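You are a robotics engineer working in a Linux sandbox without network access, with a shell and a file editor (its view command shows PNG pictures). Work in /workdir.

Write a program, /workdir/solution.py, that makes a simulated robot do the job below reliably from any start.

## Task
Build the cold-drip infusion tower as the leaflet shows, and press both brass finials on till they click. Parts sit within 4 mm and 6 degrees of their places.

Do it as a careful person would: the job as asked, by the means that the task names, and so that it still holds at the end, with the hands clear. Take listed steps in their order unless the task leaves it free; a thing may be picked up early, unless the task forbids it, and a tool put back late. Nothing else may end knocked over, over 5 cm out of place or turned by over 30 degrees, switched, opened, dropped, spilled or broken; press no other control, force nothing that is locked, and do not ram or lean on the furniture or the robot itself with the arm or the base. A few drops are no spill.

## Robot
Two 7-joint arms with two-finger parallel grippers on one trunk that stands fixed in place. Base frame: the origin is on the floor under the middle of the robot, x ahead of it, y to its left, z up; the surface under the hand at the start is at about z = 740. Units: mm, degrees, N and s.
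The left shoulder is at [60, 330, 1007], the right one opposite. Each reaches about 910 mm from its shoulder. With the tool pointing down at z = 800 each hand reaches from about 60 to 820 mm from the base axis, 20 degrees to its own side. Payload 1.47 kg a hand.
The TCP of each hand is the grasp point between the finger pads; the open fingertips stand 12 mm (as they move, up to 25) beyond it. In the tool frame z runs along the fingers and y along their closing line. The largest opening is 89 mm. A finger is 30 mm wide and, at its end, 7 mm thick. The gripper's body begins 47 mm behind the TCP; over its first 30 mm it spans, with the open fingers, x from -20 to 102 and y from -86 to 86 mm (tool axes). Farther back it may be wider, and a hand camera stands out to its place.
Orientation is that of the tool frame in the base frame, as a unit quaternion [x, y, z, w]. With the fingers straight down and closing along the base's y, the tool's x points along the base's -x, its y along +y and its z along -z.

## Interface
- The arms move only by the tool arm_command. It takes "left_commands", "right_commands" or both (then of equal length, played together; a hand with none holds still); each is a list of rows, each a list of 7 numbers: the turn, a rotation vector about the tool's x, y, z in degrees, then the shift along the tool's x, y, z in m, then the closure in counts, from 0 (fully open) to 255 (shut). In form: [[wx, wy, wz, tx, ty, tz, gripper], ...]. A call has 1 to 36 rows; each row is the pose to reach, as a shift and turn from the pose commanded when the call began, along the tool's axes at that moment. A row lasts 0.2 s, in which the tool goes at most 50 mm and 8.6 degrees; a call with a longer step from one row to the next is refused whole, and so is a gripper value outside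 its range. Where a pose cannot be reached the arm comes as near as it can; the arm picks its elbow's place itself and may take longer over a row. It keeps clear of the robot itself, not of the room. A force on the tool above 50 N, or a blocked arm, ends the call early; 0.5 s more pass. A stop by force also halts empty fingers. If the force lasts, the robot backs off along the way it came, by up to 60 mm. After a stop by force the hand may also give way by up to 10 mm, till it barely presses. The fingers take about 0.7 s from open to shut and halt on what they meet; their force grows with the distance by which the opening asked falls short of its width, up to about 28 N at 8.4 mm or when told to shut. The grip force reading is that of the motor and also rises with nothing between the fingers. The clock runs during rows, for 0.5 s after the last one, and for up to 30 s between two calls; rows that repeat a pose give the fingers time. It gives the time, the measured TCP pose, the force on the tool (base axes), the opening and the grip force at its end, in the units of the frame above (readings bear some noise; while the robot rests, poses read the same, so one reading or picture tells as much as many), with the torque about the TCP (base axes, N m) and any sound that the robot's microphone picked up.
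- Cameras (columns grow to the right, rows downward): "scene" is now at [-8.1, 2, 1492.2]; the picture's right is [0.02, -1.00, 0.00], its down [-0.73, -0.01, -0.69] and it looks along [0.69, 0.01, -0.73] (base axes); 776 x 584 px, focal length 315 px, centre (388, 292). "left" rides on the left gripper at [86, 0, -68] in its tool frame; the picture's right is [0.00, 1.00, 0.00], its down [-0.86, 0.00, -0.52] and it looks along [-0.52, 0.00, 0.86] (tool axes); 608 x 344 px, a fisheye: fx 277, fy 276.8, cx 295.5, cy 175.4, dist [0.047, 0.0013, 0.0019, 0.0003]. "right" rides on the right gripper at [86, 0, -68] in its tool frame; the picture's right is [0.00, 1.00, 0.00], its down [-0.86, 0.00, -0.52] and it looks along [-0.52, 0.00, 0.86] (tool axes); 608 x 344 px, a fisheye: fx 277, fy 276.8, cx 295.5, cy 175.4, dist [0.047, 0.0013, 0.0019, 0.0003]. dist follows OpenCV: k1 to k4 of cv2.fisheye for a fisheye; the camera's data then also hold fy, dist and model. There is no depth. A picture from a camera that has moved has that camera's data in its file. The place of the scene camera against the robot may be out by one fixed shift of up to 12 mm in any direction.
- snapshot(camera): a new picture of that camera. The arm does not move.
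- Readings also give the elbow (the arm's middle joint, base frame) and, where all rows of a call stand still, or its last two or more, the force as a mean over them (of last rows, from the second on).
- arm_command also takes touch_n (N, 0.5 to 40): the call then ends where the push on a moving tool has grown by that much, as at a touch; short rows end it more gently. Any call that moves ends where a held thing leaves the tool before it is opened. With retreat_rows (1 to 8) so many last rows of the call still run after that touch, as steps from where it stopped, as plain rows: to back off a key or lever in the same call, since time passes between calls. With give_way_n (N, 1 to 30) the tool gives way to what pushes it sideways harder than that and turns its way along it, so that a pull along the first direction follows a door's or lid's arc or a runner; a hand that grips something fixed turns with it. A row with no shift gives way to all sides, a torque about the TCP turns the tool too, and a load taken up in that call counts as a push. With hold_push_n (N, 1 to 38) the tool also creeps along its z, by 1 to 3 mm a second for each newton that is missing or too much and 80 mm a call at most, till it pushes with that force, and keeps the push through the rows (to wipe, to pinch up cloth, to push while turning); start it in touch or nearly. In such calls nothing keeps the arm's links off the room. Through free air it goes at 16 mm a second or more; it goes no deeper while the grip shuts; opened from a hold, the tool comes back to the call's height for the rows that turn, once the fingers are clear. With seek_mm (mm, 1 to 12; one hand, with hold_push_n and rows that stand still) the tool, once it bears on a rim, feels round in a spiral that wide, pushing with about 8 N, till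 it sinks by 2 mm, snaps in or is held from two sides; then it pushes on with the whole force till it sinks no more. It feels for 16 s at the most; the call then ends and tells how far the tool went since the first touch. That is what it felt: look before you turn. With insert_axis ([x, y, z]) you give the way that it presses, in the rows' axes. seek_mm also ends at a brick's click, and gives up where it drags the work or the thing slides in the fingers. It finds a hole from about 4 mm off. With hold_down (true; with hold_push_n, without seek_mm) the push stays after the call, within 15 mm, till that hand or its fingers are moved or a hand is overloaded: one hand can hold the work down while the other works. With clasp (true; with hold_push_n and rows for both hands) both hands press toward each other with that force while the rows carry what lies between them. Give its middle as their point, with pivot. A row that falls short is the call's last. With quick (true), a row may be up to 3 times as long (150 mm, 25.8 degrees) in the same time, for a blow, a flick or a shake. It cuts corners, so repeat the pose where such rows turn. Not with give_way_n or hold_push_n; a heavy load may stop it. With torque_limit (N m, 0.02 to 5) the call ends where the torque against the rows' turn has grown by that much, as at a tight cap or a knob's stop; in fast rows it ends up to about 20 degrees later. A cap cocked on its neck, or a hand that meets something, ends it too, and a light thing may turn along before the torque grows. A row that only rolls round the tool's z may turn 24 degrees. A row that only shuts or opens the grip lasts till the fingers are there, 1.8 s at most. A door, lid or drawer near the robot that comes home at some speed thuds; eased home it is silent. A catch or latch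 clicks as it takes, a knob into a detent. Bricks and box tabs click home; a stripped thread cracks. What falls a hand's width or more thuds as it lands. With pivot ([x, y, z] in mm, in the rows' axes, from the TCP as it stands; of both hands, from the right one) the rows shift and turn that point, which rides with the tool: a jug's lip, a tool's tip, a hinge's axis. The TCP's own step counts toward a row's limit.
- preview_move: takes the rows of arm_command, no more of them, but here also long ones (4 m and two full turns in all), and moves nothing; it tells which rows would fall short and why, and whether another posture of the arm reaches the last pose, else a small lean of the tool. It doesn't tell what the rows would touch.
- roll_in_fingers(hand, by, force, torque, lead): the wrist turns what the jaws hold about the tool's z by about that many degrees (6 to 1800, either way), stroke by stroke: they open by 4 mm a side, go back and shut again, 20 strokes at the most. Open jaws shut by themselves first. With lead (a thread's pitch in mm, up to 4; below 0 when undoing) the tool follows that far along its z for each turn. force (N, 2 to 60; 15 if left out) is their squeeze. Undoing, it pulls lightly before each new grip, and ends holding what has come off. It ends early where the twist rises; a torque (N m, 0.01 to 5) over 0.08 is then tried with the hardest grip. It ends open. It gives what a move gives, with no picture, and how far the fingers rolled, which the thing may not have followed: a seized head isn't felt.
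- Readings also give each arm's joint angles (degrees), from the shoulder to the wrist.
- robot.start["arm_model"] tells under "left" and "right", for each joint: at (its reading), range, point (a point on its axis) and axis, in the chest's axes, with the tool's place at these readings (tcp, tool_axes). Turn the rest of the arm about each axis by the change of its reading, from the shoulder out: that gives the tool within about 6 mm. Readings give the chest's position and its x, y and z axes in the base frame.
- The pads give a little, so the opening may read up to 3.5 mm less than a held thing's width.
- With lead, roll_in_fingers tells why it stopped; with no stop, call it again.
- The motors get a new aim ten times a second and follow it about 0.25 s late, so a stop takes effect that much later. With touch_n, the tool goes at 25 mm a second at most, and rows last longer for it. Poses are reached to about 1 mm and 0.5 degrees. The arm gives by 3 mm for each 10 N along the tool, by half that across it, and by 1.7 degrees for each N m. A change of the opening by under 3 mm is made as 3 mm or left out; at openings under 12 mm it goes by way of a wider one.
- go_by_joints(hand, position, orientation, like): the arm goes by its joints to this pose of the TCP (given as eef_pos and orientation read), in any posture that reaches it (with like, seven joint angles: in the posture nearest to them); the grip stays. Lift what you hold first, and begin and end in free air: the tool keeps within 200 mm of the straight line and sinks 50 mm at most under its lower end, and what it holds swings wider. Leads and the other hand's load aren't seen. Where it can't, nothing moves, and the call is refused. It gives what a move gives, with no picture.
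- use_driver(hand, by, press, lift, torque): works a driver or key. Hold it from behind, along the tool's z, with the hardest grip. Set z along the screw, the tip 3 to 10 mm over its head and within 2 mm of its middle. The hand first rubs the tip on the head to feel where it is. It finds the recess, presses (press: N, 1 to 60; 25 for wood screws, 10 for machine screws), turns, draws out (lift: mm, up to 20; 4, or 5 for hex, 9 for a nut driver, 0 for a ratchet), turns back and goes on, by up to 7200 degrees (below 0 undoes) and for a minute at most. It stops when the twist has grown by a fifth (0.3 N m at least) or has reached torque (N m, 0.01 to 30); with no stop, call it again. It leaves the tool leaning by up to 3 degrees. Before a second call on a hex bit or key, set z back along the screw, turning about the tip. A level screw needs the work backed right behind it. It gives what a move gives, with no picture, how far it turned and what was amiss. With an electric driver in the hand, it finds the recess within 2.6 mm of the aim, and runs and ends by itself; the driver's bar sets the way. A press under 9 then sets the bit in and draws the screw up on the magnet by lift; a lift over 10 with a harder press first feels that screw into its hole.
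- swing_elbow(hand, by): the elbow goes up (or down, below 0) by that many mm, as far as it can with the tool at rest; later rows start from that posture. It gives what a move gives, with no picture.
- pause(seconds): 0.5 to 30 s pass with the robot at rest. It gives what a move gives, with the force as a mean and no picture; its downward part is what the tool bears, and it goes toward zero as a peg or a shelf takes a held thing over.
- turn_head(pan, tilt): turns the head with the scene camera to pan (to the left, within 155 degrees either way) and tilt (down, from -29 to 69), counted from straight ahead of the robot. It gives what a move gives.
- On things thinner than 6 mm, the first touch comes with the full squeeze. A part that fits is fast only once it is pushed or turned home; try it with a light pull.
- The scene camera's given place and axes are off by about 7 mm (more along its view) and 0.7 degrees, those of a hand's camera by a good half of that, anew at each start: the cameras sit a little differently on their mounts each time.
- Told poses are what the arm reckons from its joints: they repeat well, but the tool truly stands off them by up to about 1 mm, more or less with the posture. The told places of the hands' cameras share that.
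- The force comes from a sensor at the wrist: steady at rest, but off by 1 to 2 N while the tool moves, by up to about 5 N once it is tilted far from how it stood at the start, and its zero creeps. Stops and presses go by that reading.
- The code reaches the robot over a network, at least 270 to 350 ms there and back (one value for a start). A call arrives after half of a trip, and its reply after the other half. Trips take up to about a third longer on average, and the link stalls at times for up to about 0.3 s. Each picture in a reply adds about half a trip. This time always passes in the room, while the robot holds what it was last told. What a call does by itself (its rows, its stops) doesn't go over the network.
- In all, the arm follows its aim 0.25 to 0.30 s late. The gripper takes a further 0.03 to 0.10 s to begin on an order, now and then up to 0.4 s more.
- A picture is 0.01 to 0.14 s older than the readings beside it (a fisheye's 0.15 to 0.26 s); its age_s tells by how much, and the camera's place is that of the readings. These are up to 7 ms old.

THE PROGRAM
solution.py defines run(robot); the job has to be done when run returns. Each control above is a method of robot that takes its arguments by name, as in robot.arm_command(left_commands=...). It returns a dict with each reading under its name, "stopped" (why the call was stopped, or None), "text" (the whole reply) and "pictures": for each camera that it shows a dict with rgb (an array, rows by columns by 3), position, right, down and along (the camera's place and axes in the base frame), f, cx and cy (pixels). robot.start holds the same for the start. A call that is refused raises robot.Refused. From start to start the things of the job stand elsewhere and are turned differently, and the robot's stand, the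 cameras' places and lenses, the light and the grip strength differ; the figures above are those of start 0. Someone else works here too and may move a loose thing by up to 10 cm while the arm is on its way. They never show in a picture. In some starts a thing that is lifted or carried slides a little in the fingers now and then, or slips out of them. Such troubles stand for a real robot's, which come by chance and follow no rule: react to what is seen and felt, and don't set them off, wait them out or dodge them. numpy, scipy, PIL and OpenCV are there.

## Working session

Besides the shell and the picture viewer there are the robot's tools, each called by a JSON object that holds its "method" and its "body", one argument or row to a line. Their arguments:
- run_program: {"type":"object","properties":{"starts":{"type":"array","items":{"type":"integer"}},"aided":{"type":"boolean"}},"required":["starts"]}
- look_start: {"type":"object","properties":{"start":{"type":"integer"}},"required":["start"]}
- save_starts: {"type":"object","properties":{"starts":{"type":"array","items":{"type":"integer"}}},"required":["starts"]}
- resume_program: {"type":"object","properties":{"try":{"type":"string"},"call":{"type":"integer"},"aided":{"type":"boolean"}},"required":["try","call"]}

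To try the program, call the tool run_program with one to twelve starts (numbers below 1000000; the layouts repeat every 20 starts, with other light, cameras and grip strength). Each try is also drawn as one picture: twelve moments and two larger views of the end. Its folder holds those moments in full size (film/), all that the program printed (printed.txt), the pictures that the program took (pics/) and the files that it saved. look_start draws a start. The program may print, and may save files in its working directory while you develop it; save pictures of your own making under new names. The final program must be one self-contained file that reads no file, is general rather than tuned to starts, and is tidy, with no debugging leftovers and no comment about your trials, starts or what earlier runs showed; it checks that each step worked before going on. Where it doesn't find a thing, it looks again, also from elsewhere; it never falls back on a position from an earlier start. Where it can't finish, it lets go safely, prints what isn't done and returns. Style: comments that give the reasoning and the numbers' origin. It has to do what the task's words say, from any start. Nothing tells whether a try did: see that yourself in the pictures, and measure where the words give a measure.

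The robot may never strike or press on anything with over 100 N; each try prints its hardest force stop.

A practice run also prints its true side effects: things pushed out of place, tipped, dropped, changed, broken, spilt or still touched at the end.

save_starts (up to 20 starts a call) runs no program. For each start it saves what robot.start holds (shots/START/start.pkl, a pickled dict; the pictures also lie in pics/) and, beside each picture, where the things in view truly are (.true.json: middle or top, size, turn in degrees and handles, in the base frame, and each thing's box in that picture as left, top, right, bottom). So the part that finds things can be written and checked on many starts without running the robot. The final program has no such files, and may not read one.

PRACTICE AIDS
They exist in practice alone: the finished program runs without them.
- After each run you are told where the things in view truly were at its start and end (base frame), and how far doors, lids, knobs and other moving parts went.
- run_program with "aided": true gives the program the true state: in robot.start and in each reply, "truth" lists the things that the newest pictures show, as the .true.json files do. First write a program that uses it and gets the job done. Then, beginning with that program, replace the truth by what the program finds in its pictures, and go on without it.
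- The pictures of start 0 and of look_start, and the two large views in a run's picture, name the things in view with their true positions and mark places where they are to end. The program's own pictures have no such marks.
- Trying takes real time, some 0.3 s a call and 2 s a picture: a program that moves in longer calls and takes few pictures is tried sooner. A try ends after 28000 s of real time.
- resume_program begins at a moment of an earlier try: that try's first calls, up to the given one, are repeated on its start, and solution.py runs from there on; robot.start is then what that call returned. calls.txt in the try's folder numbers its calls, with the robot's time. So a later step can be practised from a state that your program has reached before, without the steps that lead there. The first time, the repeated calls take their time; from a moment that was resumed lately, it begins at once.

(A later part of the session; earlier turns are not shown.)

{"method": "run_program", "body": {
  "starts": [83,84,87,88,89,90,91,94,95,96,97,99],
  "aided": true
}}

```text
start 83: the program ran to its end; ended at 869 s after 364 calls; force stops 0; side effects: none; picture: runs/024_start83/film.png
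truly, at the start (base frame, mm): tower base middle [557.0, 48.0, 753.0], turned 179.0 degrees; long post middle [688.0, 309.0, 832.0], turned -98.0 degrees; short post middle [674.0, 210.0, 801.0], turned -98.0 degrees; ring shelf middle [429.0, 329.0, 746.0], turned -93.0 degrees; long post middle [681.0, 259.0, 832.0], turned -98.0 degrees; short post middle [667.0, 160.0, 801.0], turned -98.0 degrees; ring shelf middle [622.0, 447.0, 746.0], turned -55.0 degrees; infusion chamber middle [608.0, -133.0, 808.0], turned -86.0 degrees; steel filter middle [701.0, 66.0, 783.0], turned 77.0 degrees; drip reservoir middle [855.0, -90.0, 784.0], turned -127.0 degrees; wooden lid middle [417.0, -221.0, 753.0], turned 116.0 degrees; catch flask middle [482.0, -119.0, 773.0], turned 161.0 degrees; brass finial middle [401.0, 102.0, 751.0], turned -77.0 degrees; brass finial middle [395.0, -64.0, 751.0], turned -10.0 degrees; post holder middle [677.0, 234.0, 753.0], turned -98.0 degrees; glassware holder middle [611.0, -178.0, 757.0], turned -86.0 degrees
truly, at the end (base frame, mm): tower base middle [557.0, 48.0, 753.0], turned 179.0 degrees; long post middle [621.0, 47.0, 832.0], turned 170.0 degrees; short post middle [621.0, 47.0, 947.0], turned -53.0 degrees; ring shelf middle [557.0, 47.0, 978.0], turned 179.0 degrees; long post middle [493.0, 49.0, 832.0], turned -114.0 degrees; short post middle [493.0, 49.0, 947.0], turned -114.0 degrees; ring shelf middle [557.0, 48.0, 894.0], turned 179.0 degrees; infusion chamber middle [557.0, 47.0, 876.0], turned -57.0 degrees; steel filter middle [556.0, 48.0, 889.0], turned 31.0 degrees; drip reservoir middle [556.0, 47.0, 981.0], turned -158.0 degrees; wooden lid middle [557.0, 47.0, 1032.0], turned 145.0 degrees; catch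 flask middle [557.0, 48.0, 790.0], turned -170.0 degrees; brass finial middle [621.0, 47.0, 1001.0], turned -16.0 degrees; brass finial middle [493.0, 49.0, 1001.0], turned 149.0 degrees
Trouble: no grasp brings the finial to its place.
Trouble: no grasp brings the drip reservoir to its place.
The tower is built.
calls 364 cpu 572

start 84: the program ran to its end; ended at 622 s after 288 calls; force stops 0; side effects: none; picture: runs/024_start84/film.png
truly, at the start (base frame, mm): tower base middle [587.0, 76.0, 753.0], turned -160.0 degrees; long post middle [641.0, 418.0, 832.0], turned -96.0 degrees; short post middle [631.0, 319.0, 801.0], turned -96.0 degrees; ring shelf middle [397.0, 242.0, 746.0], turned -80.0 degrees; long post middle [636.0, 368.0, 832.0], turned -96.0 degrees; short post middle [626.0, 269.0, 801.0], turned -96.0 degrees; ring shelf middle [507.0, 300.0, 746.0], turned -92.0 degrees; infusion chamber middle [614.0, -153.0, 808.0], turned -90.0 degrees; steel filter middle [397.0, -282.0, 783.0], turned 39.0 degrees; drip reservoir middle [812.0, -166.0, 784.0], turned 35.0 degrees; wooden lid middle [478.0, -125.0, 753.0], turned -130.0 degrees; catch flask middle [479.0, -258.0, 773.0], turned -180.0 degrees; brass finial middle [338.0, -31.0, 751.0], turned 74.0 degrees; brass finial middle [400.0, -169.0, 751.0], turned 179.0 degrees; glassware holder middle [614.0, -198.0, 757.0], turned -90.0 degrees; post holder middle [634.0, 344.0, 753.0], turned -96.0 degrees
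truly, at the end (base frame, mm): tower base middle [587.0, 76.0, 753.0], turned -160.0 degrees; long post middle [647.0, 98.0, 832.0], turned -180.0 degrees; short post middle [527.0, 54.0, 947.0], turned -135.0 degrees; ring shelf middle [587.0, 76.0, 978.0], turned -160.0 degrees; long post middle [527.0, 54.0, 832.0], turned -135.0 degrees; short post middle [647.0, 98.0, 947.0], turned -30.0 degrees; ring shelf middle [587.0, 77.0, 894.0], turned -160.0 degrees; infusion chamber middle [588.0, 77.0, 876.0], turned -10.0 degrees; steel filter middle [589.0, 77.0, 889.0], turned 58.0 degrees; drip reservoir middle [587.0, 76.0, 981.0], turned 55.0 degrees; wooden lid middle [588.0, 76.0, 1032.0], turned -109.0 degrees; catch flask middle [586.0, 75.0, 790.0], turned -175.0 degrees; brass finial middle [647.0, 98.0, 1001.0], turned -15.0 degrees; brass finial middle [527.0, 54.0, 1001.0], turned -159.0 degrees
The tower is built.
calls 288 cpu 104

start 87: the program ran to its end; ended at 640 s after 301 calls; force stops 0; side effects: none; picture: runs/024_start87/film.png
truly, at the start (base frame, mm): tower base middle [688.0, -40.0, 753.0], turned -5.0 degrees; long post middle [763.0, 233.0, 832.0], turned -102.0 degrees; short post middle [743.0, 135.0, 801.0], turned -102.0 degrees; ring shelf middle [549.0, 130.0, 746.0], turned 95.0 degrees; long post middle [753.0, 184.0, 832.0], turned -102.0 degrees; short post middle [733.0, 86.0, 801.0], turned -102.0 degrees; ring shelf middle [573.0, 356.0, 746.0], turned 70.0 degrees; infusion chamber middle [701.0, -298.0, 808.0], turned -96.0 degrees; steel filter middle [462.0, -11.0, 783.0], turned 2.0 degrees; drip reservoir middle [807.0, -402.0, 785.0], turned -69.0 degrees; wooden lid middle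 [533.0, -374.0, 753.0], turned 62.0 degrees; catch flask middle [533.0, -268.0, 773.0], turned 159.0 degrees; brass finial middle [686.0, -179.0, 751.0], turned -100.0 degrees; brass finial middle [476.0, -134.0, 751.0], turned -90.0 degrees; post holder middle [748.0, 159.0, 753.0], turned -102.0 degrees; glassware holder middle [696.0, -343.0, 757.0], turned -96.0 degrees
truly, at the end (base frame, mm): tower base middle [688.0, -40.0, 753.0], turned -5.0 degrees; short post middle [625.0, -35.0, 947.0], turned 179.0 degrees; ring shelf middle [688.0, -40.0, 894.0], turned -5.0 degrees; long post middle [625.0, -35.0, 832.0], turned -59.0 degrees; short post middle [752.0, -46.0, 947.0], turned -77.0 degrees; ring shelf middle [688.0, -40.0, 978.0], turned -5.0 degrees; infusion chamber middle [689.0, -41.0, 876.0], turned -75.0 degrees; steel filter middle [689.0, -41.0, 889.0], turned -3.0 degrees; drip reservoir middle [688.0, -40.0, 981.0], turned -44.0 degrees; wooden lid middle [688.0, -40.0, 1032.0], turned 178.0 degrees; catch flask middle [687.0, -41.0, 790.0], turned 138.0 degrees; brass finial middle [625.0, -35.0, 1001.0], turned 130.0 degrees
The tower is built.
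calls 301 cpu 97

start 88: the program ran to its end; ended at 666 s after 300 calls; force stops 0; side effects: none; picture: runs/024_start88/film.png
truly, at the start (base frame, mm): tower base middle [496.0, 31.0, 753.0], turned 2.0 degrees; long post middle [623.0, 287.0, 832.0], turned -74.0 degrees; short post middle [651.0, 191.0, 801.0], turned -74.0 degrees; ring shelf middle [385.0, 196.0, 746.0], turned 96.0 degrees; long post middle [637.0, 239.0, 832.0], turned -74.0 degrees; short post middle [666.0, 143.0, 801.0], turned -74.0 degrees; ring shelf middle [515.0, 193.0, 746.0], turned -85.0 degrees; infusion chamber middle [650.0, -226.0, 808.0], turned -86.0 degrees; steel filter middle [420.0, -417.0, 783.0], turned 109.0 degrees; drip reservoir middle [405.0, -222.0, 785.0], turned 130.0 degrees; wooden lid middle [660.0, -1.0, 753.0], turned 30.0 degrees; catch flask middle [494.0, -154.0, 773.0], turned -4.0 degrees; brass finial middle [358.0, -24.0, 751.0], turned 81.0 degrees; brass finial middle [409.0, -128.0, 751.0], turned -154.0 degrees; post holder middle [644.0, 215.0, 753.0], turned -74.0 degrees
truly, at the end (base frame, mm): tower base middle [496.0, 31.0, 753.0], turned 2.0 degrees; long post middle [432.0, 29.0, 832.0], turned -117.0 degrees; short post middle [433.0, 29.0, 947.0], turned -102.0 degrees; ring shelf middle [496.0, 31.0, 978.0], turned 1.0 degrees; long post middle [560.0, 32.0, 832.0], turned -42.0 degrees; short post middle [560.0, 32.0, 947.0], turned -42.0 degrees; ring shelf middle [496.0, 31.0, 894.0], turned -178.0 degrees; infusion chamber middle [497.0, 31.0, 876.0], turned -55.0 degrees; steel filter middle [497.0, 32.0, 889.0], turned 156.0 degrees; drip reservoir middle [496.0, 31.0, 981.0], turned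 162.0 degrees; wooden lid middle [496.0, 30.0, 1032.0], turned -29.0 degrees; catch flask middle [496.0, 31.0, 790.0], turned -32.0 degrees; brass finial middle [560.0, 32.0, 1001.0], turned -28.0 degrees; brass finial middle [433.0, 29.0, 1001.0], turned -136.0 degrees
The tower is built.
calls 300 cpu 105

start 89: the program ran to its end; ended at 612 s after 288 calls; force stops 0; side effects: none; picture: runs/024_start89/film.png
truly, at the start (base frame, mm): tower base middle [487.0, -15.0, 753.0], turned 147.0 degrees; long post middle [601.0, 279.0, 832.0], turned -96.0 degrees; short post middle [591.0, 180.0, 801.0], turned -96.0 degrees; ring shelf middle [406.0, 204.0, 746.0], turned -42.0 degrees; long post middle [596.0, 230.0, 832.0], turned -96.0 degrees; short post middle [585.0, 130.0, 801.0], turned -96.0 degrees; ring shelf middle [394.0, 402.0, 746.0], turned 155.0 degrees; infusion chamber middle [600.0, -232.0, 808.0], turned -100.0 degrees; steel filter middle [383.0, -320.0, 783.0], turned 91.0 degrees; drip reservoir middle [708.0, -304.0, 784.0], turned 27.0 degrees; wooden lid middle [460.0, -220.0, 753.0], turned -18.0 degrees; catch flask middle [459.0, -444.0, 773.0], turned -115.0 degrees; brass finial middle [296.0, 2.0, 751.0], turned -131.0 degrees; brass finial middle [288.0, -173.0, 751.0], turned 51.0 degrees; post holder middle [593.0, 205.0, 753.0], turned -96.0 degrees; glassware holder middle [592.0, -277.0, 757.0], turned -100.0 degrees
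truly, at the end (base frame, mm): tower base middle [487.0, -15.0, 753.0], turned 147.0 degrees; long post middle [541.0, -50.0, 832.0], turned -127.0 degrees; short post middle [541.0, -50.0, 947.0], turned -128.0 degrees; ring shelf middle [487.0, -15.0, 978.0], turned -33.0 degrees; long post middle [433.0, 19.0, 832.0], turned -53.0 degrees; short post middle [433.0, 20.0, 947.0], turned -174.0 degrees; ring shelf middle [487.0, -16.0, 894.0], turned 147.0 degrees; infusion chamber middle [487.0, -15.0, 876.0], turned -88.0 degrees; steel filter middle [488.0, -15.0, 889.0], turned 134.0 degrees; drip reservoir middle [487.0, -15.0, 981.0], turned 39.0 degrees; wooden lid middle [488.0, -15.0, 1032.0], turned -6.0 degrees; catch flask middle [486.0, -16.0, 790.0], turned -30.0 degrees; brass finial middle [433.0, 20.0, 1001.0], turned 60.0 degrees; brass finial middle [541.0, -50.0, 1001.0], turned -29.0 degrees
The tower is built.
calls 288 cpu 93

start 90: the program ran to its end; ended at 1374 s after 610 calls; force stops 0; side effects: none; picture: runs/024_start90/film.png
truly, at the start (base frame, mm): tower base middle [439.0, 17.0, 753.0], turned -85.0 degrees; long post middle [551.0, 360.0, 832.0], turned -85.0 degrees; short post middle [561.0, 261.0, 801.0], turned -85.0 degrees; ring shelf middle [267.0, 330.0, 746.0], turned 115.0 degrees; long post middle [556.0, 311.0, 832.0], turned -85.0 degrees; short post middle [565.0, 211.0, 801.0], turned -85.0 degrees; ring shelf middle [434.0, 430.0, 746.0], turned -111.0 degrees; infusion chamber middle [518.0, -140.0, 808.0], turned -90.0 degrees; steel filter middle [543.0, -347.0, 783.0], turned -101.0 degrees; drip reservoir middle [668.0, -264.0, 785.0], turned 16.0 degrees; wooden lid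 middle [337.0, -214.0, 753.0], turned -93.0 degrees; catch flask middle [299.0, 65.0, 773.0], turned 85.0 degrees; brass finial middle [473.0, 200.0, 751.0], turned -22.0 degrees; brass finial middle [552.0, -2.0, 751.0], turned -87.0 degrees; glassware holder middle [518.0, -185.0, 757.0], turned -90.0 degrees; post holder middle [558.0, 286.0, 753.0], turned -85.0 degrees
truly, at the end (base frame, mm): tower base middle [439.0, 17.0, 753.0], turned -85.0 degrees; long post middle [445.0, -47.0, 832.0], turned -125.0 degrees; short post middle [445.0, -47.0, 947.0], turned -110.0 degrees; ring shelf middle [440.0, 17.0, 894.0], turned 95.0 degrees; long post middle [434.0, 81.0, 832.0], turned -65.0 degrees; short post middle [434.0, 80.0, 947.0], turned -50.0 degrees; ring shelf middle [439.0, 16.0, 978.0], turned 95.0 degrees; infusion chamber middle [439.0, 16.0, 876.0], turned -85.0 degrees; steel filter middle [440.0, 16.0, 889.0], turned -128.0 degrees; drip reservoir middle [438.0, 16.0, 981.0], turned 38.0 degrees; wooden lid middle [438.0, 17.0, 1032.0], turned -73.0 degrees; catch flask middle [439.0, 16.0, 790.0], turned 30.0 degrees; brass finial middle [434.0, 80.0, 1001.0], turned -39.0 degrees; brass finial middle [445.0, -47.0, 1001.0], turned -55.0 degrees
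Trouble: the steel filter has slipped out of the fingers.
Trouble: the fingers did not close on the steel filter.
Trouble: the fingers did not close on the steel filter.
Trouble: the finial does not go into its place.
The tower is built.
calls 610 cpu 577

start 91: the program ran to its end; ended at 591 s after 291 calls; force stops 0; side effects: none; picture: runs/024_start91/film.png
truly, at the start (base frame, mm): tower base middle [535.0, 132.0, 753.0], turned -177.0 degrees; long post middle [704.0, 401.0, 832.0], turned -84.0 degrees; short post middle [715.0, 301.0, 801.0], turned -84.0 degrees; ring shelf middle [428.0, 369.0, 746.0], turned -98.0 degrees; long post middle [710.0, 351.0, 832.0], turned -84.0 degrees; short post middle [721.0, 251.0, 801.0], turned -84.0 degrees; ring shelf middle [577.0, 306.0, 746.0], turned -110.0 degrees; infusion chamber middle [664.0, -89.0, 808.0], turned -94.0 degrees; steel filter middle [381.0, 4.0, 783.0], turned -82.0 degrees; drip reservoir middle [676.0, -324.0, 784.0], turned -67.0 degrees; wooden lid middle [396.0, -122.0, 753.0], turned -136.0 degrees; catch flask middle [539.0, -148.0, 773.0], turned 94.0 degrees; brass finial middle [509.0, -26.0, 751.0], turned 61.0 degrees; brass finial middle [481.0, 240.0, 751.0], turned -165.0 degrees; glassware holder middle [661.0, -134.0, 757.0], turned -94.0 degrees; anise extract bottle middle [458.0, -450.0, 784.0], turned -96.0 degrees
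truly, at the end (base frame, mm): tower base middle [535.0, 132.0, 753.0], turned -177.0 degrees; long post middle [471.0, 129.0, 832.0], turned -126.0 degrees; short post middle [472.0, 128.0, 947.0], turned -111.0 degrees; ring shelf middle [535.0, 131.0, 978.0], turned -177.0 degrees; long post middle [599.0, 135.0, 832.0], turned -51.0 degrees; short post middle [599.0, 135.0, 947.0], turned -50.0 degrees; ring shelf middle [535.0, 131.0, 894.0], turned -177.0 degrees; infusion chamber middle [536.0, 131.0, 876.0], turned -31.0 degrees; steel filter middle [536.0, 131.0, 889.0], turned -67.0 degrees; drip reservoir middle [535.0, 131.0, 981.0], turned 25.0 degrees; wooden lid middle [535.0, 130.0, 1032.0], turned -163.0 degrees; catch flask middle [535.0, 131.0, 790.0], turned 112.0 degrees; brass finial middle [599.0, 135.0, 1001.0], turned -161.0 degrees; brass finial middle [472.0, 128.0, 1001.0], turned 153.0 degrees
The tower is built.
calls 291 cpu 91

start 94: the program ran to its end; ended at 614 s after 294 calls; force stops 0; side effects: none; picture: runs/024_start94/film.png
truly, at the start (base frame, mm): tower base middle [528.0, 6.0, 753.0], turned -74.0 degrees; long post middle [691.0, 292.0, 832.0], turned -91.0 degrees; short post middle [689.0, 192.0, 801.0], turned -91.0 degrees; ring shelf middle [417.0, 249.0, 746.0], turned -151.0 degrees; long post middle [690.0, 242.0, 832.0], turned -91.0 degrees; short post middle [688.0, 142.0, 801.0], turned -91.0 degrees; ring shelf middle [576.0, 264.0, 746.0], turned -89.0 degrees; infusion chamber middle [707.0, -160.0, 808.0], turned -106.0 degrees; steel filter middle [604.0, -384.0, 783.0], turned -73.0 degrees; drip reservoir middle [488.0, -175.0, 784.0], turned -54.0 degrees; wooden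 lid middle [402.0, -274.0, 753.0], turned 114.0 degrees; catch flask middle [484.0, -416.0, 773.0], turned -110.0 degrees; brass finial middle [406.0, -131.0, 751.0], turned -108.0 degrees; brass finial middle [573.0, -251.0, 751.0], turned 3.0 degrees; glassware holder middle [694.0, -203.0, 757.0], turned -106.0 degrees; post holder middle [689.0, 217.0, 753.0], turned -91.0 degrees
truly, at the end (base frame, mm): tower base middle [528.0, 6.0, 753.0], turned -74.0 degrees; long post middle [545.0, -56.0, 832.0], turned -142.0 degrees; short post middle [510.0, 67.0, 947.0], turned -45.0 degrees; ring shelf middle [527.0, 6.0, 978.0], turned 106.0 degrees; long post middle [510.0, 67.0, 832.0], turned -45.0 degrees; short post middle [545.0, -56.0, 947.0], turned -149.0 degrees; ring shelf middle [528.0, 6.0, 894.0], turned -74.0 degrees; infusion chamber middle [529.0, 6.0, 876.0], turned -75.0 degrees; steel filter middle [529.0, 5.0, 889.0], turned -28.0 degrees; drip reservoir middle [527.0, 7.0, 982.0], turned -22.0 degrees; wooden lid middle [528.0, 6.0, 1033.0], turned 140.0 degrees; catch flask middle [527.0, 5.0, 790.0], turned -49.0 degrees; brass finial middle [545.0, -56.0, 1001.0], turned -150.0 degrees; brass finial middle [510.0, 67.0, 1001.0], turned 47.0 degrees
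The tower is built.
calls 294 cpu 97

start 95: the program ran to its end; ended at 1178 s after 436 calls; force stops 0; side effects: none; picture: runs/024_start95/film.png
truly, at the start (base frame, mm): tower base middle [582.0, -52.0, 753.0], turned 86.0 degrees; long post middle [582.0, 335.0, 832.0], turned -89.0 degrees; short post middle [584.0, 235.0, 801.0], turned -89.0 degrees; ring shelf middle [343.0, 150.0, 746.0], turned -102.0 degrees; long post middle [583.0, 285.0, 832.0], turned -89.0 degrees; short post middle [585.0, 185.0, 801.0], turned -89.0 degrees; ring shelf middle [478.0, 188.0, 746.0], turned -105.0 degrees; infusion chamber middle [574.0, -284.0, 808.0], turned -95.0 degrees; steel filter middle [323.0, -136.0, 783.0], turned -121.0 degrees; drip reservoir middle [563.0, -483.0, 769.0], turned -4.0 degrees; wooden lid middle [347.0, -416.0, 753.0], turned -115.0 degrees; catch flask middle [392.0, -269.0, 773.0], turned -119.0 degrees; brass finial middle [393.0, -104.0, 751.0], turned -172.0 degrees; brass finial middle [443.0, -191.0, 751.0], turned -175.0 degrees; glassware holder middle [570.0, -329.0, 757.0], turned -95.0 degrees; post holder middle [584.0, 260.0, 753.0], turned -89.0 degrees
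truly, at the end (base frame, mm): tower base middle [582.0, -52.0, 753.0], turned 86.0 degrees; long post middle [578.0, -116.0, 832.0], turned -131.0 degrees; short post middle [578.0, -116.0, 947.0], turned -123.0 degrees; ring shelf middle [583.0, -52.0, 978.0], turned -94.0 degrees; long post middle [587.0, 12.0, 832.0], turned -48.0 degrees; short post middle [587.0, 12.0, 947.0], turned -48.0 degrees; ring shelf middle [582.0, -52.0, 894.0], turned -94.0 degrees; infusion chamber middle [583.0, -52.0, 876.0], turned -70.0 degrees; steel filter middle [582.0, -52.0, 889.0], turned -95.0 degrees; drip reservoir middle [563.0, -483.0, 769.0], turned -4.0 degrees; wooden lid middle [347.0, -416.0, 753.0], turned -115.0 degrees; catch flask middle [583.0, -52.0, 790.0], turned -93.0 degrees; brass finial middle [578.0, -116.0, 1001.0], turned -153.0 degrees; brass finial middle [587.0, 12.0, 1001.0], turned 41.0 degrees
Trouble: no grasp brings the drip reservoir to its place.
Trouble: no grasp brings the drip reservoir to its place.
Trouble: no drip reservoir is to be seen.
Trouble: no grasp brings the drip reservoir to its place.
Trouble: no grasp brings the drip reservoir to its place.
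Trouble: no grasp brings the drip reservoir to its place.
Not done: drip reservoir, wooden lid.
calls 436 cpu 1804

start 96: the program ran to its end; ended at 712 s after 320 calls; force stops 0; side effects: none; picture: runs/024_start96/film.png
truly, at the start (base frame, mm): tower base middle [373.0, -41.0, 753.0], turned 178.0 degrees; long post middle [599.0, 257.0, 832.0], turned -95.0 degrees; short post middle [590.0, 158.0, 801.0], turned -95.0 degrees; ring shelf middle [318.0, 209.0, 746.0], turned -44.0 degrees; long post middle [594.0, 207.0, 832.0], turned -95.0 degrees; short post middle [586.0, 108.0, 801.0], turned -95.0 degrees; ring shelf middle [476.0, 343.0, 746.0], turned -82.0 degrees; infusion chamber middle [583.0, -278.0, 808.0], turned -95.0 degrees; steel filter middle [568.0, -6.0, 783.0], turned 99.0 degrees; drip reservoir middle [560.0, -97.0, 784.0], turned 3.0 degrees; wooden lid middle [428.0, -370.0, 753.0], turned -52.0 degrees; catch flask middle [369.0, -257.0, 773.0], turned 147.0 degrees; brass finial middle [406.0, 62.0, 751.0], turned 11.0 degrees; brass finial middle [639.0, -121.0, 751.0], turned -57.0 degrees; post holder middle [592.0, 182.0, 753.0], turned -95.0 degrees
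truly, at the end (base frame, mm): tower base middle [373.0, -41.0, 753.0], turned 178.0 degrees; long post middle [436.0, -44.0, 833.0], turned -126.0 degrees; short post middle [436.0, -44.0, 947.0], turned -143.0 degrees; ring shelf middle [373.0, -42.0, 894.0], turned 177.0 degrees; long post middle [309.0, -39.0, 833.0], turned -82.0 degrees; short post middle [309.0, -39.0, 947.0], turned -112.0 degrees; ring shelf middle [373.0, -42.0, 978.0], turned -2.0 degrees; infusion chamber middle [372.0, -42.0, 876.0], turned -52.0 degrees; steel filter middle [372.0, -42.0, 889.0], turned 98.0 degrees; drip reservoir middle [372.0, -42.0, 981.0], turned 15.0 degrees; wooden lid middle [371.0, -42.0, 1032.0], turned 6.0 degrees; catch flask middle [373.0, -41.0, 790.0], turned 144.0 degrees; brass finial middle [309.0, -39.0, 1001.0], turned -150.0 degrees; brass finial middle [436.0, -44.0, 1001.0], turned -42.0 degrees
The tower is built.
calls 320 cpu 195

start 97: the program ran to its end; ended at 603 s after 287 calls; force stops 0; side effects: none; picture: runs/024_start97/film.png
truly, at the start (base frame, mm): tower base middle [688.0, -56.0, 753.0], turned -56.0 degrees; long post middle [760.0, 251.0, 832.0], turned -96.0 degrees; short post middle [750.0, 151.0, 801.0], turned -96.0 degrees; ring shelf middle [445.0, 207.0, 746.0], turned -90.0 degrees; long post middle [755.0, 201.0, 832.0], turned -96.0 degrees; short post middle [745.0, 102.0, 801.0], turned -96.0 degrees; ring shelf middle [607.0, 168.0, 746.0], turned 42.0 degrees; infusion chamber middle [735.0, -277.0, 808.0], turned -83.0 degrees; steel filter middle [458.0, 32.0, 783.0], turned -51.0 degrees; drip reservoir middle [517.0, -68.0, 785.0], turned -115.0 degrees; wooden lid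 middle [558.0, -431.0, 753.0], turned -72.0 degrees; catch flask middle [527.0, -311.0, 773.0], turned -135.0 degrees; brass finial middle [445.0, 95.0, 751.0], turned -38.0 degrees; brass finial middle [456.0, -309.0, 751.0], turned 176.0 degrees; glassware holder middle [741.0, -322.0, 757.0], turned -83.0 degrees
truly, at the end (base frame, mm): tower base middle [688.0, -56.0, 753.0], turned -56.0 degrees; long post middle [653.0, -4.0, 832.0], turned -78.0 degrees; short post middle [653.0, -4.0, 947.0], turned -46.0 degrees; ring shelf middle [688.0, -57.0, 894.0], turned -56.0 degrees; long post middle [724.0, -109.0, 832.0], turned -93.0 degrees; short post middle [724.0, -109.0, 947.0], turned -138.0 degrees; ring shelf middle [689.0, -56.0, 978.0], turned -56.0 degrees; infusion chamber middle [688.0, -57.0, 876.0], turned -65.0 degrees; steel filter middle [688.0, -56.0, 889.0], turned -78.0 degrees; drip reservoir middle [689.0, -56.0, 981.0], turned -96.0 degrees; wooden lid middle [689.0, -56.0, 1032.0], turned -98.0 degrees; catch flask middle [689.0, -56.0, 790.0], turned -97.0 degrees; brass finial middle [724.0, -109.0, 1001.0], turned 105.0 degrees; brass finial middle [653.0, -4.0, 1001.0], turned 54.0 degrees
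The tower is built.
calls 287 cpu 86

start 99: the program ran to its end; ended at 635 s after 294 calls; force stops 0; side effects: none; picture: runs/024_start99/film.png
truly, at the start (base frame, mm): tower base middle [518.0, 29.0, 753.0], turned -37.0 degrees; long post middle [656.0, 360.0, 832.0], turned -98.0 degrees; short post middle [643.0, 261.0, 801.0], turned -98.0 degrees; ring shelf middle [370.0, 307.0, 746.0], turned -88.0 degrees; long post middle [650.0, 310.0, 832.0], turned -98.0 degrees; short post middle [636.0, 211.0, 801.0], turned -98.0 degrees; ring shelf middle [542.0, 359.0, 746.0], turned 84.0 degrees; infusion chamber middle [618.0, -140.0, 808.0], turned -90.0 degrees; steel filter middle [516.0, -120.0, 783.0], turned 168.0 degrees; drip reservoir middle [424.0, -193.0, 784.0], turned -77.0 degrees; wooden lid middle [527.0, -331.0, 753.0], turned -51.0 degrees; catch flask middle [348.0, -70.0, 773.0], turned 73.0 degrees; brass finial middle [544.0, 189.0, 751.0], turned -70.0 degrees; brass finial middle [361.0, 26.0, 751.0], turned -159.0 degrees; post holder middle [646.0, 285.0, 753.0], turned -98.0 degrees; glassware holder middle [618.0, -185.0, 757.0], turned -90.0 degrees
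truly, at the end (base frame, mm): tower base middle [518.0, 29.0, 753.0], turned -37.0 degrees; long post middle [467.0, 68.0, 832.0], turned 165.0 degrees; short post middle [568.0, -10.0, 947.0], turned -120.0 degrees; ring shelf middle [518.0, 29.0, 978.0], turned -37.0 degrees; long post middle [568.0, -10.0, 832.0], turned -136.0 degrees; short post middle [467.0, 67.0, 947.0], turned -59.0 degrees; ring shelf middle [518.0, 29.0, 894.0], turned -37.0 degrees; infusion chamber middle [518.0, 29.0, 876.0], turned -67.0 degrees; steel filter middle [518.0, 29.0, 889.0], turned 176.0 degrees; drip reservoir middle [517.0, 29.0, 981.0], turned -53.0 degrees; wooden lid middle [518.0, 30.0, 1032.0], turned 47.0 degrees; catch flask middle [518.0, 29.0, 790.0], turned 125.0 degrees; brass finial middle [568.0, -10.0, 1001.0], turned 144.0 degrees; brass finial middle [467.0, 67.0, 1001.0], turned 68.0 degrees
The tower is built.
calls 294 cpu 98
```

```bash
cd /workdir && cat src/f_plan.py src/g_scene.py
```

```text
# ------------------------------------------------------------------ planning

ROOMY = 25.0  # clearance that a move through free air should have, and beyond which none is measured
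BACK_OFF = 60.0  # how far behind a grasp, along the fingers, the hand stops to look
# The robot's mast and the two columns under its shoulders, as the hand cameras show them.
TRUNK = np.vstack([ring(radius, z, 15)[0] + [x, y, 0]
                   for x, y, radius, top in ((-85, 0, 35, 1560), (60, 330, 80, 1090), (60, -330, 80, 1090))
                   for z in np.arange(TABLE, top, 15)])
# A resting arm is folded back over its own column, out of the other's way.
REST = np.array([-22.0, -56, 10, 112, 0, 122, 0])


class Room:
    """All that one arm must keep clear of."""

    def __init__(self, arm, other, posture, points, wall):
        self.arm, self.wall, self.tree = arm, wall, cKDTree(np.vstack([points, TRUNK]))
        self.other = self.bulk(other, posture)

    @staticmethod
    def bulk(arm, joints):
        """Centres and radii of the spheres of an arm's links, with a few for its whole hand."""
        centres, radii = arm.link_spheres(joints)
        hand = apply(arm.forward(joints)[0], np.array([[0, 0, -20.0], [40, 0, -90], [0, 0, -170]]))
        return np.concatenate([centres, hand], 1), np.append(radii, [70, 85, 60])

    def gaps(self, centres, radii):
        """The least gap between each set of spheres and the things, or the wall."""
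        gaps = np.minimum(self.wall - centres[..., 1] - radii, ROOMY)
        for group in (radii < 12, radii >= 12):
            if group.any():
                far = self.tree.query(centres[:, group], distance_upper_bound=radii[group].max() + ROOMY)[0]
                gaps[:, group] = np.minimum(gaps[:, group], far - radii[group])
        return gaps.min(1)

    def hand_gaps(self, poses, spheres):
        """Clearance at each tool pose. Only fingers may come close to the table."""
        centres, radii = apply(poses, spheres[:, :3]), spheres[:, 3]
        return np.minimum(self.gaps(centres, radii), (centres[..., 2] - radii - TABLE)[:, radii >= 12].min(1))

    def arm_gaps(self, joints):
        """Clearance of the links at each posture. The robot wants 30 mm more between its arms."""
        centres, radii = self.bulk(self.arm, joints)
        apart = norm(centres[:, :, None] - self.other[0]) - radii[:, None] - self.other[1] - 30
        centres, radii = self.arm.link_spheres(joints)
        return np.min([self.gaps(centres, radii), apart.min((1, 2)), (centres[..., 2] - radii - TABLE).min(1)], axis=0)

    def stops(self, start, goal):
        """Postures that may serve as stops on the way between two."""
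        arm, stops = self.arm, []
        # Each end and the middle, raised and drawn in towards the shoulder.
        moves = [(40, 0), (90, 0), (160, 0), (30, 70), (110, 90), (220, 60), (320, 80), (60, 160), (190, 170)]
        for joints in (start, (start + goal) / 2, goal):
            pose = arm.forward(joints)[0][0]
            inward = unit((arm.pivots[0] - pose[:3, 3]) * [1, 1, 0])
            stops += list(arm.solve(np.array([shift(up * Z + back * inward) @ pose for up, back in moves]), joints)[0])
        # The arm folded back or held high, where the wrist can turn freely.
        wrists = [start[4:], goal[4:], [0, 70, start[6]], [0, 70, goal[6]]]
        return np.array(stops + [[j1, j2, goal[2], j4, *wrist] for j1 in (start[0], goal[0])
                                 for j2, j4 in ((-40, 120), (-15, 80)) for wrist in wrists])

    def route(self, goal, spheres):
        """Postures that lead to the goal posture, with these spheres riding on the tool."""
        arm = self.arm

        def gaps(joints):
            tools = arm.forward(joints)[0]
            above = (apply(tools, spheres[:, :3])[..., 2] - spheres[:, 3]).min(1) - TABLE
            return np.min([self.hand_gaps(tools, spheres), self.arm_gaps(joints), above], axis=0), tools[:, :3, 3]

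        def shortfall(a, b):
            found, points = gaps(np.linspace(a, b, int(abs(a - b).max() / 1.5) + 3))
            # The ends may be tight, but the way has to open out from them.
            away = norm(points[:, None] - end_points)
            wanted = np.minimum(end_gaps + away, np.maximum(end_gaps, 0) + 0.2 * away).min(1) - 2
            return max(np.max(np.minimum(wanted, ROOMY - 5) - found), 0)

        end_gaps, end_points = gaps(np.array([arm.joints, goal]))
        stops = self.stops(arm.joints, goal)
        stops = np.vstack([arm.joints, goal, stops[gaps(stops)[0] > min(*end_gaps, 10)]])
        # A leg costs its largest turn, and 30 for the stop. It is checked only once the
        # cheapest way uses it; each millimetre of clearance that it lacks then costs 60 more.
        costs, lacks = abs(stops[:, None] - stops).max(2) + 30, {}
        while True:
            onward, way = dijkstra(costs, indices=1, return_predecessors=True)[1], [0]
            while way[-1] != 1:
                way.append(onward[way[-1]])
            fresh = [leg for leg in itertools.pairwise(way) if leg not in lacks]
            if not fresh:
                break
            for a, b in fresh:
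                lacks[a, b] = lacks[b, a] = shortfall(stops[a], stops[b])
                costs[a, b] = costs[b, a] = costs[a, b] + 60 * lacks[a, b]
        print("    route", arm.name, len(way) - 1, "short", [round(float(lacks[leg]), 1) for leg in itertools.pairwise(way)], "ends", end_gaps, "tried", len(lacks) // 2) if len(lacks) > 12 else 0  # dev
        if max(lacks[leg] for leg in itertools.pairwise(way)) > 10:
            raise Trouble(f"the {arm.name} arm has no clear way")
        return stops[way[1:]]


class Hold:
    """How a kind of part is held.

    The pads close on `width` at `height` above its foot, `depth` from the fingertips,
    and the fingers stay above `ledge`, where it is wider or sits in something.
    """

    def __init__(self, width, height, depth, ledge=-np.inf):
        self.width, self.height, self.depth, self.ledge = width, height, depth, ledge
        self.approach, self.release = min(width + 20, 89), min(width + 9, 89)

    def shallowness(self, grasp):
        """How much too near to the pads' edges the part is gripped; a slide would lose it."""
        x, _, z = apply(inverse(grasp), self.height * Z)[0]
        return round(max(self.depth - (fingertip(self.width) - z), abs(x) - 5, 0), 1)

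    def grasp(self, pose, yaw, tilt):
        """The tool's pose in the part's own frame, for a part that rests at `pose`."""
        tip, grasps = fingertip(self.width), []
        corners = np.array([[15, 0, tip], [-15, 0, tip]])
        # Leaning fingers reach lowest with one corner, so they may do better off their middle.
        for aside in (0, 4, -4, 8, -8):
            grasp = tool_pose(self.height * Z, yaw, tilt) @ shift([aside, 0, self.depth - tip])
            grasp = shift(max(self.ledge - apply(grasp, corners)[:, 2].min(), 0) * Z) @ grasp
            grasps.append(shift(max(TABLE + 1.5 - apply(pose @ grasp, corners)[:, 2].min(), 0) * pose[2, :3]) @ grasp)
        return min(grasps, key=self.shallowness)


HOLDS = {
    FLASK: Hold(56, 24, 12, 10), LONG_POST: Hold(22, 131, 18, 30), SHORT_POST: Hold(22, 62, 18, 20),
    SHELF: Hold(76, 6, 4, 2.5), CHAMBER: Hold(52, 88, 10, 78), FILTER: Hold(14, 83, 6, 77),
    FINIAL: Hold(23, 21.8, 10, 3), RESERVOIR: Hold(51, 72, 14, 55), LID: Hold(19, 23, 9, 14)}
# The usual place to hold is on the table once a part has been turned over.
OVERTURNED = {FLASK: Hold(56, 20, 12), CHAMBER: Hold(52, 40, 14), RESERVOIR: Hold(61, 50, 14), LID: Hold(55, 9.5, 8, 7.5)}


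def hold_for(thing):
    return {**HOLDS, **(OVERTURNED if thing.lean > 125 else {})}[thing.shape]


def grasp_angles(thing):
    """The (yaw, tilt) pairs, in the part's own frame, that are worth trying."""
    if thing.shape.flat:
        # Across the ring, no farther round than keeps the fingers off the shelf's arms.
        return [(end + yaw, tilt) for end in (0, 180) for yaw in (0, 15, -15, 30, -30) for tilt in (0, 15, 30, -15, -30)]
    if thing.lean < 20:
        angles = itertools.product(range(0, 360, 15), (0, 10, 20, 30, 42, -15, -30))
    elif thing.lean > 160:
        angles = itertools.product(range(0, 360, 15), (180, 165, 150, 135, 120, -165, -150, -135, -120))
    else:
        # A part that lies is taken with the jaws closing level and the hand leaning 60 degrees at most.
        down = np.degrees(np.arctan2(-thing.pose[2, 1], -thing.pose[2, 0]))
        angles = [(down + 90 - 90 * side, side * tilt) for side in (1, -1) for tilt in range(0, 181, 5)
                  if abs(tilt - thing.lean) < 61]
    # The camera looks at the pads 46 degrees off the fingers; along that line a finial's ball hides its socket.
    return [(yaw, tilt) for yaw, tilt in angles if thing.shape is not FINIAL or abs(tilt - 46) > 21]


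def strain(joints):
    """A cost for postures near the planning bounds, where corrections have little play."""
    margin = np.delete(np.minimum(joints - Arm.LOW, Arm.HIGH - joints), 2, axis=-1)
    return np.sum(np.maximum(20 - margin, 0) + 12 * np.maximum(6 - margin, 0), axis=-1)


def rate_moves(room, chains, width):
    """First postures and costs for chains of tool poses that are joined by straight moves.

    The cost is infinite for a chain that is out of reach or would touch something.
    """
    arm, spheres = room.arm, hand_spheres(width)
    joints, fine = arm.solve(chains[:, 0])
    postures, gaps = [joints], np.full(len(chains), ROOMY)
    for before, after in itertools.pairwise(np.swapaxes(chains, 0, 1)):
        joints = postures[-1].copy()
        if fine.any():
            joints[fine], reached = arm.solve(after[fine], joints[fine])
            fine[fine] = reached & (abs(joints - postures[-1])[fine].max(1) < 35)
        for share in (0, 0.25, 0.5, 0.75, 1) if fine.any() else ():
            gaps[fine] = np.minimum(gaps[fine], room.hand_gaps(before[fine] + share * (after - before)[fine], spheres))
        postures.append(joints)
    for joints in postures if fine.any() else ():
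        gaps[fine] = np.minimum(gaps[fine], room.arm_gaps(joints[fine]) - 5)
    cost = strain(np.array(postures)).max(0) + 300 / np.maximum(gaps, 2) + 200 * np.maximum(2 - gaps, 0)
    cost += 0.1 * abs(postures[0][:, [4, 6]]).sum(1)
    cost += sum(80 * (abs(postures[0] - doubt).max(1) < 20) for doubt in arm.doubts)
    return postures[0], np.where(fine & (gaps > 0), cost, np.inf)


# ------------------------------------------------------------------ the tower and the table

class Seat:
    """Where one part belongs: on these seats' parts, `along` from their middle.

    `height` is that of its foot above the table, and `entry` the height at which
    it first meets the tower on its way down.
    """

    snug = True

    def __init__(self, shape, height=0.0, entry=0.0, on=(), along=0.0):
        self.shape, self.height, self.depth, self.on, self.along = shape, height, entry - height, on, along
        self.part, self.filled = None, False  # what is in it, and whether anything ever was
        self.checked = False  # whether that has been seen to sit well
        self.unclicked, self.presses = False, 0  # for a finial

    @property
    def pose(self):
        """It goes where the tops of the parts under it truly are: the posts have some play."""
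        tops = np.array([seat.part.top for seat in self.on])
        line = tops[0] - tops[1] if len(tops) == 2 else self.on[0].part.pose[:3, 0]
        return (shift([*tops[:, :2].mean(0), TABLE + self.height])
                @ turn(np.degrees(np.arctan2(line[1], line[0])) * Z) @ shift(self.along * X))

    @property
    def pending(self):
        """Whether it needs work. Three hard presses without a click are not bettered by a fourth."""
        return not self.part or self.unclicked and self.presses < 3


class Spot:
    """A place off the tower to set a part down: the bare table, or a holder at most 20 mm deep."""

    depth, on = 20.0, ()

    def __init__(self, shape, pose):
        self.shape, self.pose = shape, pose
        self.snug = apply(pose, shape.skin)[:, 2].min() > TABLE + 8


def leaflet():
    """The leaflet's eleven steps. A finial rests 2 mm above the shelf until it is pressed."""
    ends = (POST_PITCH, -POST_PITCH)
    base = Seat(BASE)
    flask = Seat(FLASK, 17, 26, [base])
    long_posts = [Seat(LONG_POST, 10, 26, [base], end) for end in ends]
    lower = Seat(SHELF, 148, 175, long_posts)
    chamber = Seat(CHAMBER, 88, 160, [lower])
    strainer = Seat(FILTER, 106, 184, [chamber])
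    short_posts = [Seat(SHORT_POST, 160, 175, [lower], end) for end in ends]
    upper = Seat(SHELF, 232, 255, short_posts)
    finials = [Seat(FINIAL, 246, 255, [upper], end) for end in ends]
    reservoir = Seat(RESERVOIR, 196.7, 244, [upper])
    lid = Seat(LID, 279, 286, [reservoir])
    return [base, flask, *long_posts, lower, chamber, strainer, *short_posts, upper, *finials, reservoir, lid]


class Scene:
    """What is believed to be where: the tower, the loose parts, and all else."""

    def __init__(self):
        self.seats, self.loose = leaflet(), []
        self.clutter, self.wall = np.empty((0, 3)), np.inf
        self.outline = None  # round the parts as they were laid out; within it there is surely table
        self.phantoms = []  # matches from afar that proved false from close by

    @property
    def base(self):
        return self.seats[0].part

    def tower(self):
        return [seat.part for seat in self.seats if seat.part]

    def empty_seats(self):
        return [seat for seat in self.seats if not seat.part]

    def things(self, *but):
        return [thing for thing in self.tower() + self.loose if thing.pose is not None and thing not in but]

    def points(self, *but):
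        return np.vstack([self.clutter, *(thing.skin for thing in self.things(*but))])

    def foreseen(self, shape):
        """The scene as it will be when the turn of this kind of part has come."""
        future = copy.copy(self)
        future.seats = leaflet()
        future.seats[0].part = self.base
        for seat in itertools.takewhile(lambda seat: seat.shape is not shape, future.seats[1:]):
            seat.part = Thing(seat.shape, seat.pose)
        future.loose = [part for part in self.loose if any(seat.shape is part.shape for seat in future.empty_seats())]
        return future

    def spots(self, part, poses=None):
        """Ways to set a part down at the roomiest places on the table: a list for each place."""
        poses = poses or part.shape.resting_poses()[bool(part.shape.racked)::3]
        places = np.mgrid[340:720:20, -360:380:20].reshape(2, -1).T
        room = cKDTree(self.points(part)[:, :2]).query(places)[0] - part.shape.size
        inside = [cv2.pointPolygonTest(self.outline, place.tolist(), True) for place in places]
        room = np.minimum(room, np.add(inside, 50))
        while room.max() > 20:
            place = places[room.argmax()]
            room[norm(places - place) < 80] = 0
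            yield [Spot(part.shape, shift([*place, 0]) @ pose) for pose in poses]

    def move_tower(self, pose):
        """Puts the base at this pose; all that stands on it goes along."""
        move = pose @ inverse(self.base.pose)
        for thing in self.tower():
            thing.pose = move @ thing.pose

    def find_base(self, sweeps):
        """Finds the base. The first time, when it is bare, it serves to calibrate each camera."""
        views = sum(sweeps, [])
        for _, base in Volume(views).candidates(BASE, [], 5, astray=False):
            shares = []
            for own in sweeps:
                if not self.base:
                    own[0].camera.correction = np.eye(4)
                for reach in (10, 4):
                    share = fit(base, own, [0, 0, 8, 10, 10, 0], reach=reach, calibrate=not self.base)
                shares.append(share)
            print("  base", shares, dev_err(base))  # dev
            if min(shares) > (0.3 if self.base else 0.5):
                break
        else:
            raise Trouble("the tower's base is not to be seen")
        if self.base:
            # Its two ends are alike, so the nearer heading is kept.
            self.move_tower(base.pose @ turn(180 * Z * (base.pose[:3, 0] @ self.base.pose[:3, 0] < 0)))
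            self.follow_base(views)
        else:
            self.seats[0].part = base

    def follow_base(self, views):
        """The base is not fixed to the table, and may be nudged."""
        base = Thing(BASE, self.base.pose)
        share = fit(base, views, [0, 0, 1, 1.5, 1.5, 0], self.things(self.base), reach=3)
        print("   base", round(share, 2), dev_err(base))  # dev
        if share > 0.5:
            self.move_tower(base.pose)

    def measure_seat(self, seat, view):
        """Measures the parts that carry a seat."""
        self.follow_base([view])
        for under in seat.on:
            part = Thing(under.shape, under.part.pose)
            spread = [0, 0, 1, 1.5, 1.5, 0] if part.shape.flat else [0.5, 0.5, 0, 1, 1, 0]
            share = fit(part, [view], spread, self.things(under.part), frame=shift(part.pose[:3, 3]), reach=4)
            print("   on", part.shape.name, round(share, 2), dev_err(part))  # dev
            if share < CHANCE:
                raise Trouble(f"the {part.shape.name} does not show where it stood")
            # Seen through a held glass it shows poorly; then the earlier measure is the better one.
            if share > 0.8 * plain(part):
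                under.part.pose = part.pose

    def sits(self, seat, views):
        """Whether the pictures show the seat's part within the task's 4 mm and 6 degrees of it."""
        part = Thing(seat.shape, seat.pose)
        share = fit(part, views, [2, 2, 2, 1.5, 1.5, 1.5], self.things(seat.part), reach=4)
        print("   set", seat.shape.name, round(share, 2), np.concatenate(difference(seat.pose, part.pose)), dev_err(part))  # dev
        if seat.checked:
            # It only has to be there still. Should the tower have come to lean, what it carries has gone along.
            if share > plain(part):
                seat.part.pose = part.pose
            return share > 0.6 * plain(part)
        off = (part.centre - seat.part.centre) * [1, 1, 0.6]  # from above, heights are measured worse
        return share > (0.35 if len(views) == 1 else 0.8 * plain(part)) and norm(off) < 4 and part.lean < 6

    def check_tower(self, views):
        """Finds which of the parts that were put on the tower are there."""
        shown = set()
        for seat, following in zip(self.seats[1:], [*self.seats[2:], None]):
            if seat.filled:
                seat.part = seat.part or Thing(seat.shape, seat.pose)
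                # The flask and the filter sit too deep to leave, and show little once they are built in.
                if seat.shape in (FLASK, FILTER) and following.filled or self.sits(seat, views):
                    shown.add(seat)
        for seat in reversed(self.seats[1:]):
            seat.checked = seat in shown
            if seat.checked:
                shown.update(seat.on)  # what carries it must be there too
            else:
                seat.part = None

    def weighed(self, belief, thing):
        """A belief, halved for each time that the match proved false, and far from where parts were laid out."""
        ghosts = sum(thing.shape is ghost.shape and thing.overlaps(ghost) for ghost in self.phantoms)
        outside = 0 if self.outline is None else -cv2.pointPolygonTest(self.outline, thing.centre[:2].tolist(), True)
        return belief / 2 ** (ghosts + ramp(outside, 80, 160))

    def perched(self, seat, views):
        """Ways in which a part may be caught askew on its seat, as (belief, thing)."""
        poses = [seat.pose @ shift(up * Z + seat.shape.centre) @ turn(yaw * Z) @ turn(tilt * Y) @ turn(-yaw * Z)
                 for up in (5, seat.depth / 2, seat.depth) for tilt in (8, 22) for yaw in range(0, 360, 60)]
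        things = [Thing(seat.shape, pose @ shift(-seat.shape.centre), astray=True) for pose in poses]
        views = sorted(views, key=lambda view: norm(view.eye - things[0].centre))[:6]
        return [(fit(thing, views, resting_spread(thing), self.things(), reach=4) ** 2, thing) for thing in things]

    def find_parts(self, views):
        """Finds a loose part for each empty seat. The plainest come first, and rule out false matches."""
        volume, self.loose = Volume(views), []
        for shape in (SHELF, LONG_POST, SHORT_POST, LID, FINIAL, FILTER, CHAMBER, RESERVOIR, FLASK):
            seats = [seat for seat in self.empty_seats() if seat.shape is shape]
            found = [pair for seat in seats if seat.filled and all(under.part for under in seat.on)
                     for pair in self.perched(seat, views)]
            good, searches = 0.15 if shape.glassy else 0.27, [False, True]  # what the real parts score at the least
            for _ in seats:
                found = [pair for pair in found if not any(map(pair[1].overlaps, self.loose))]
                # The odd poses are tried only where no plain one matches well.
                while searches and max((belief for belief, _ in found), default=0) < good:
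                    found += [(self.weighed(*pair), pair[1]) for pair in search(shape, volume, self.things(), 16, searches.pop(0))]
                belief, thing = max(found, key=lambda pair: pair[0], default=(0, None))
                print("  survey", shape.name, [round(float(b), 2) for b in sorted([b for b, _ in found])[::-1][:3]], searches, thing and dev_err(thing))  # dev
                if belief > good / 2:
                    self.loose.append(thing)

    def update(self, sweeps):
        """Brings all up to date from each hand's sweep of pictures over the table."""
        views = sum(sweeps, [])
        self.loose = []
        self.find_base(sweeps)
        self.check_tower(views)
        self.find_parts(views)
        if self.outline is None:
            self.outline = cv2.convexHull(np.float32([thing.centre[:2] for thing in self.things()]))
        pairs = [(a, b) for sweep in sweeps for a, b in itertools.pairwise(sweep) if norm(a.eye - b.eye) < 90]
        self.clutter = find_clutter(pairs, views, self.things())
        self.wall = find_wall([view for view in views if view.eye[1] > 200]) - 4
```

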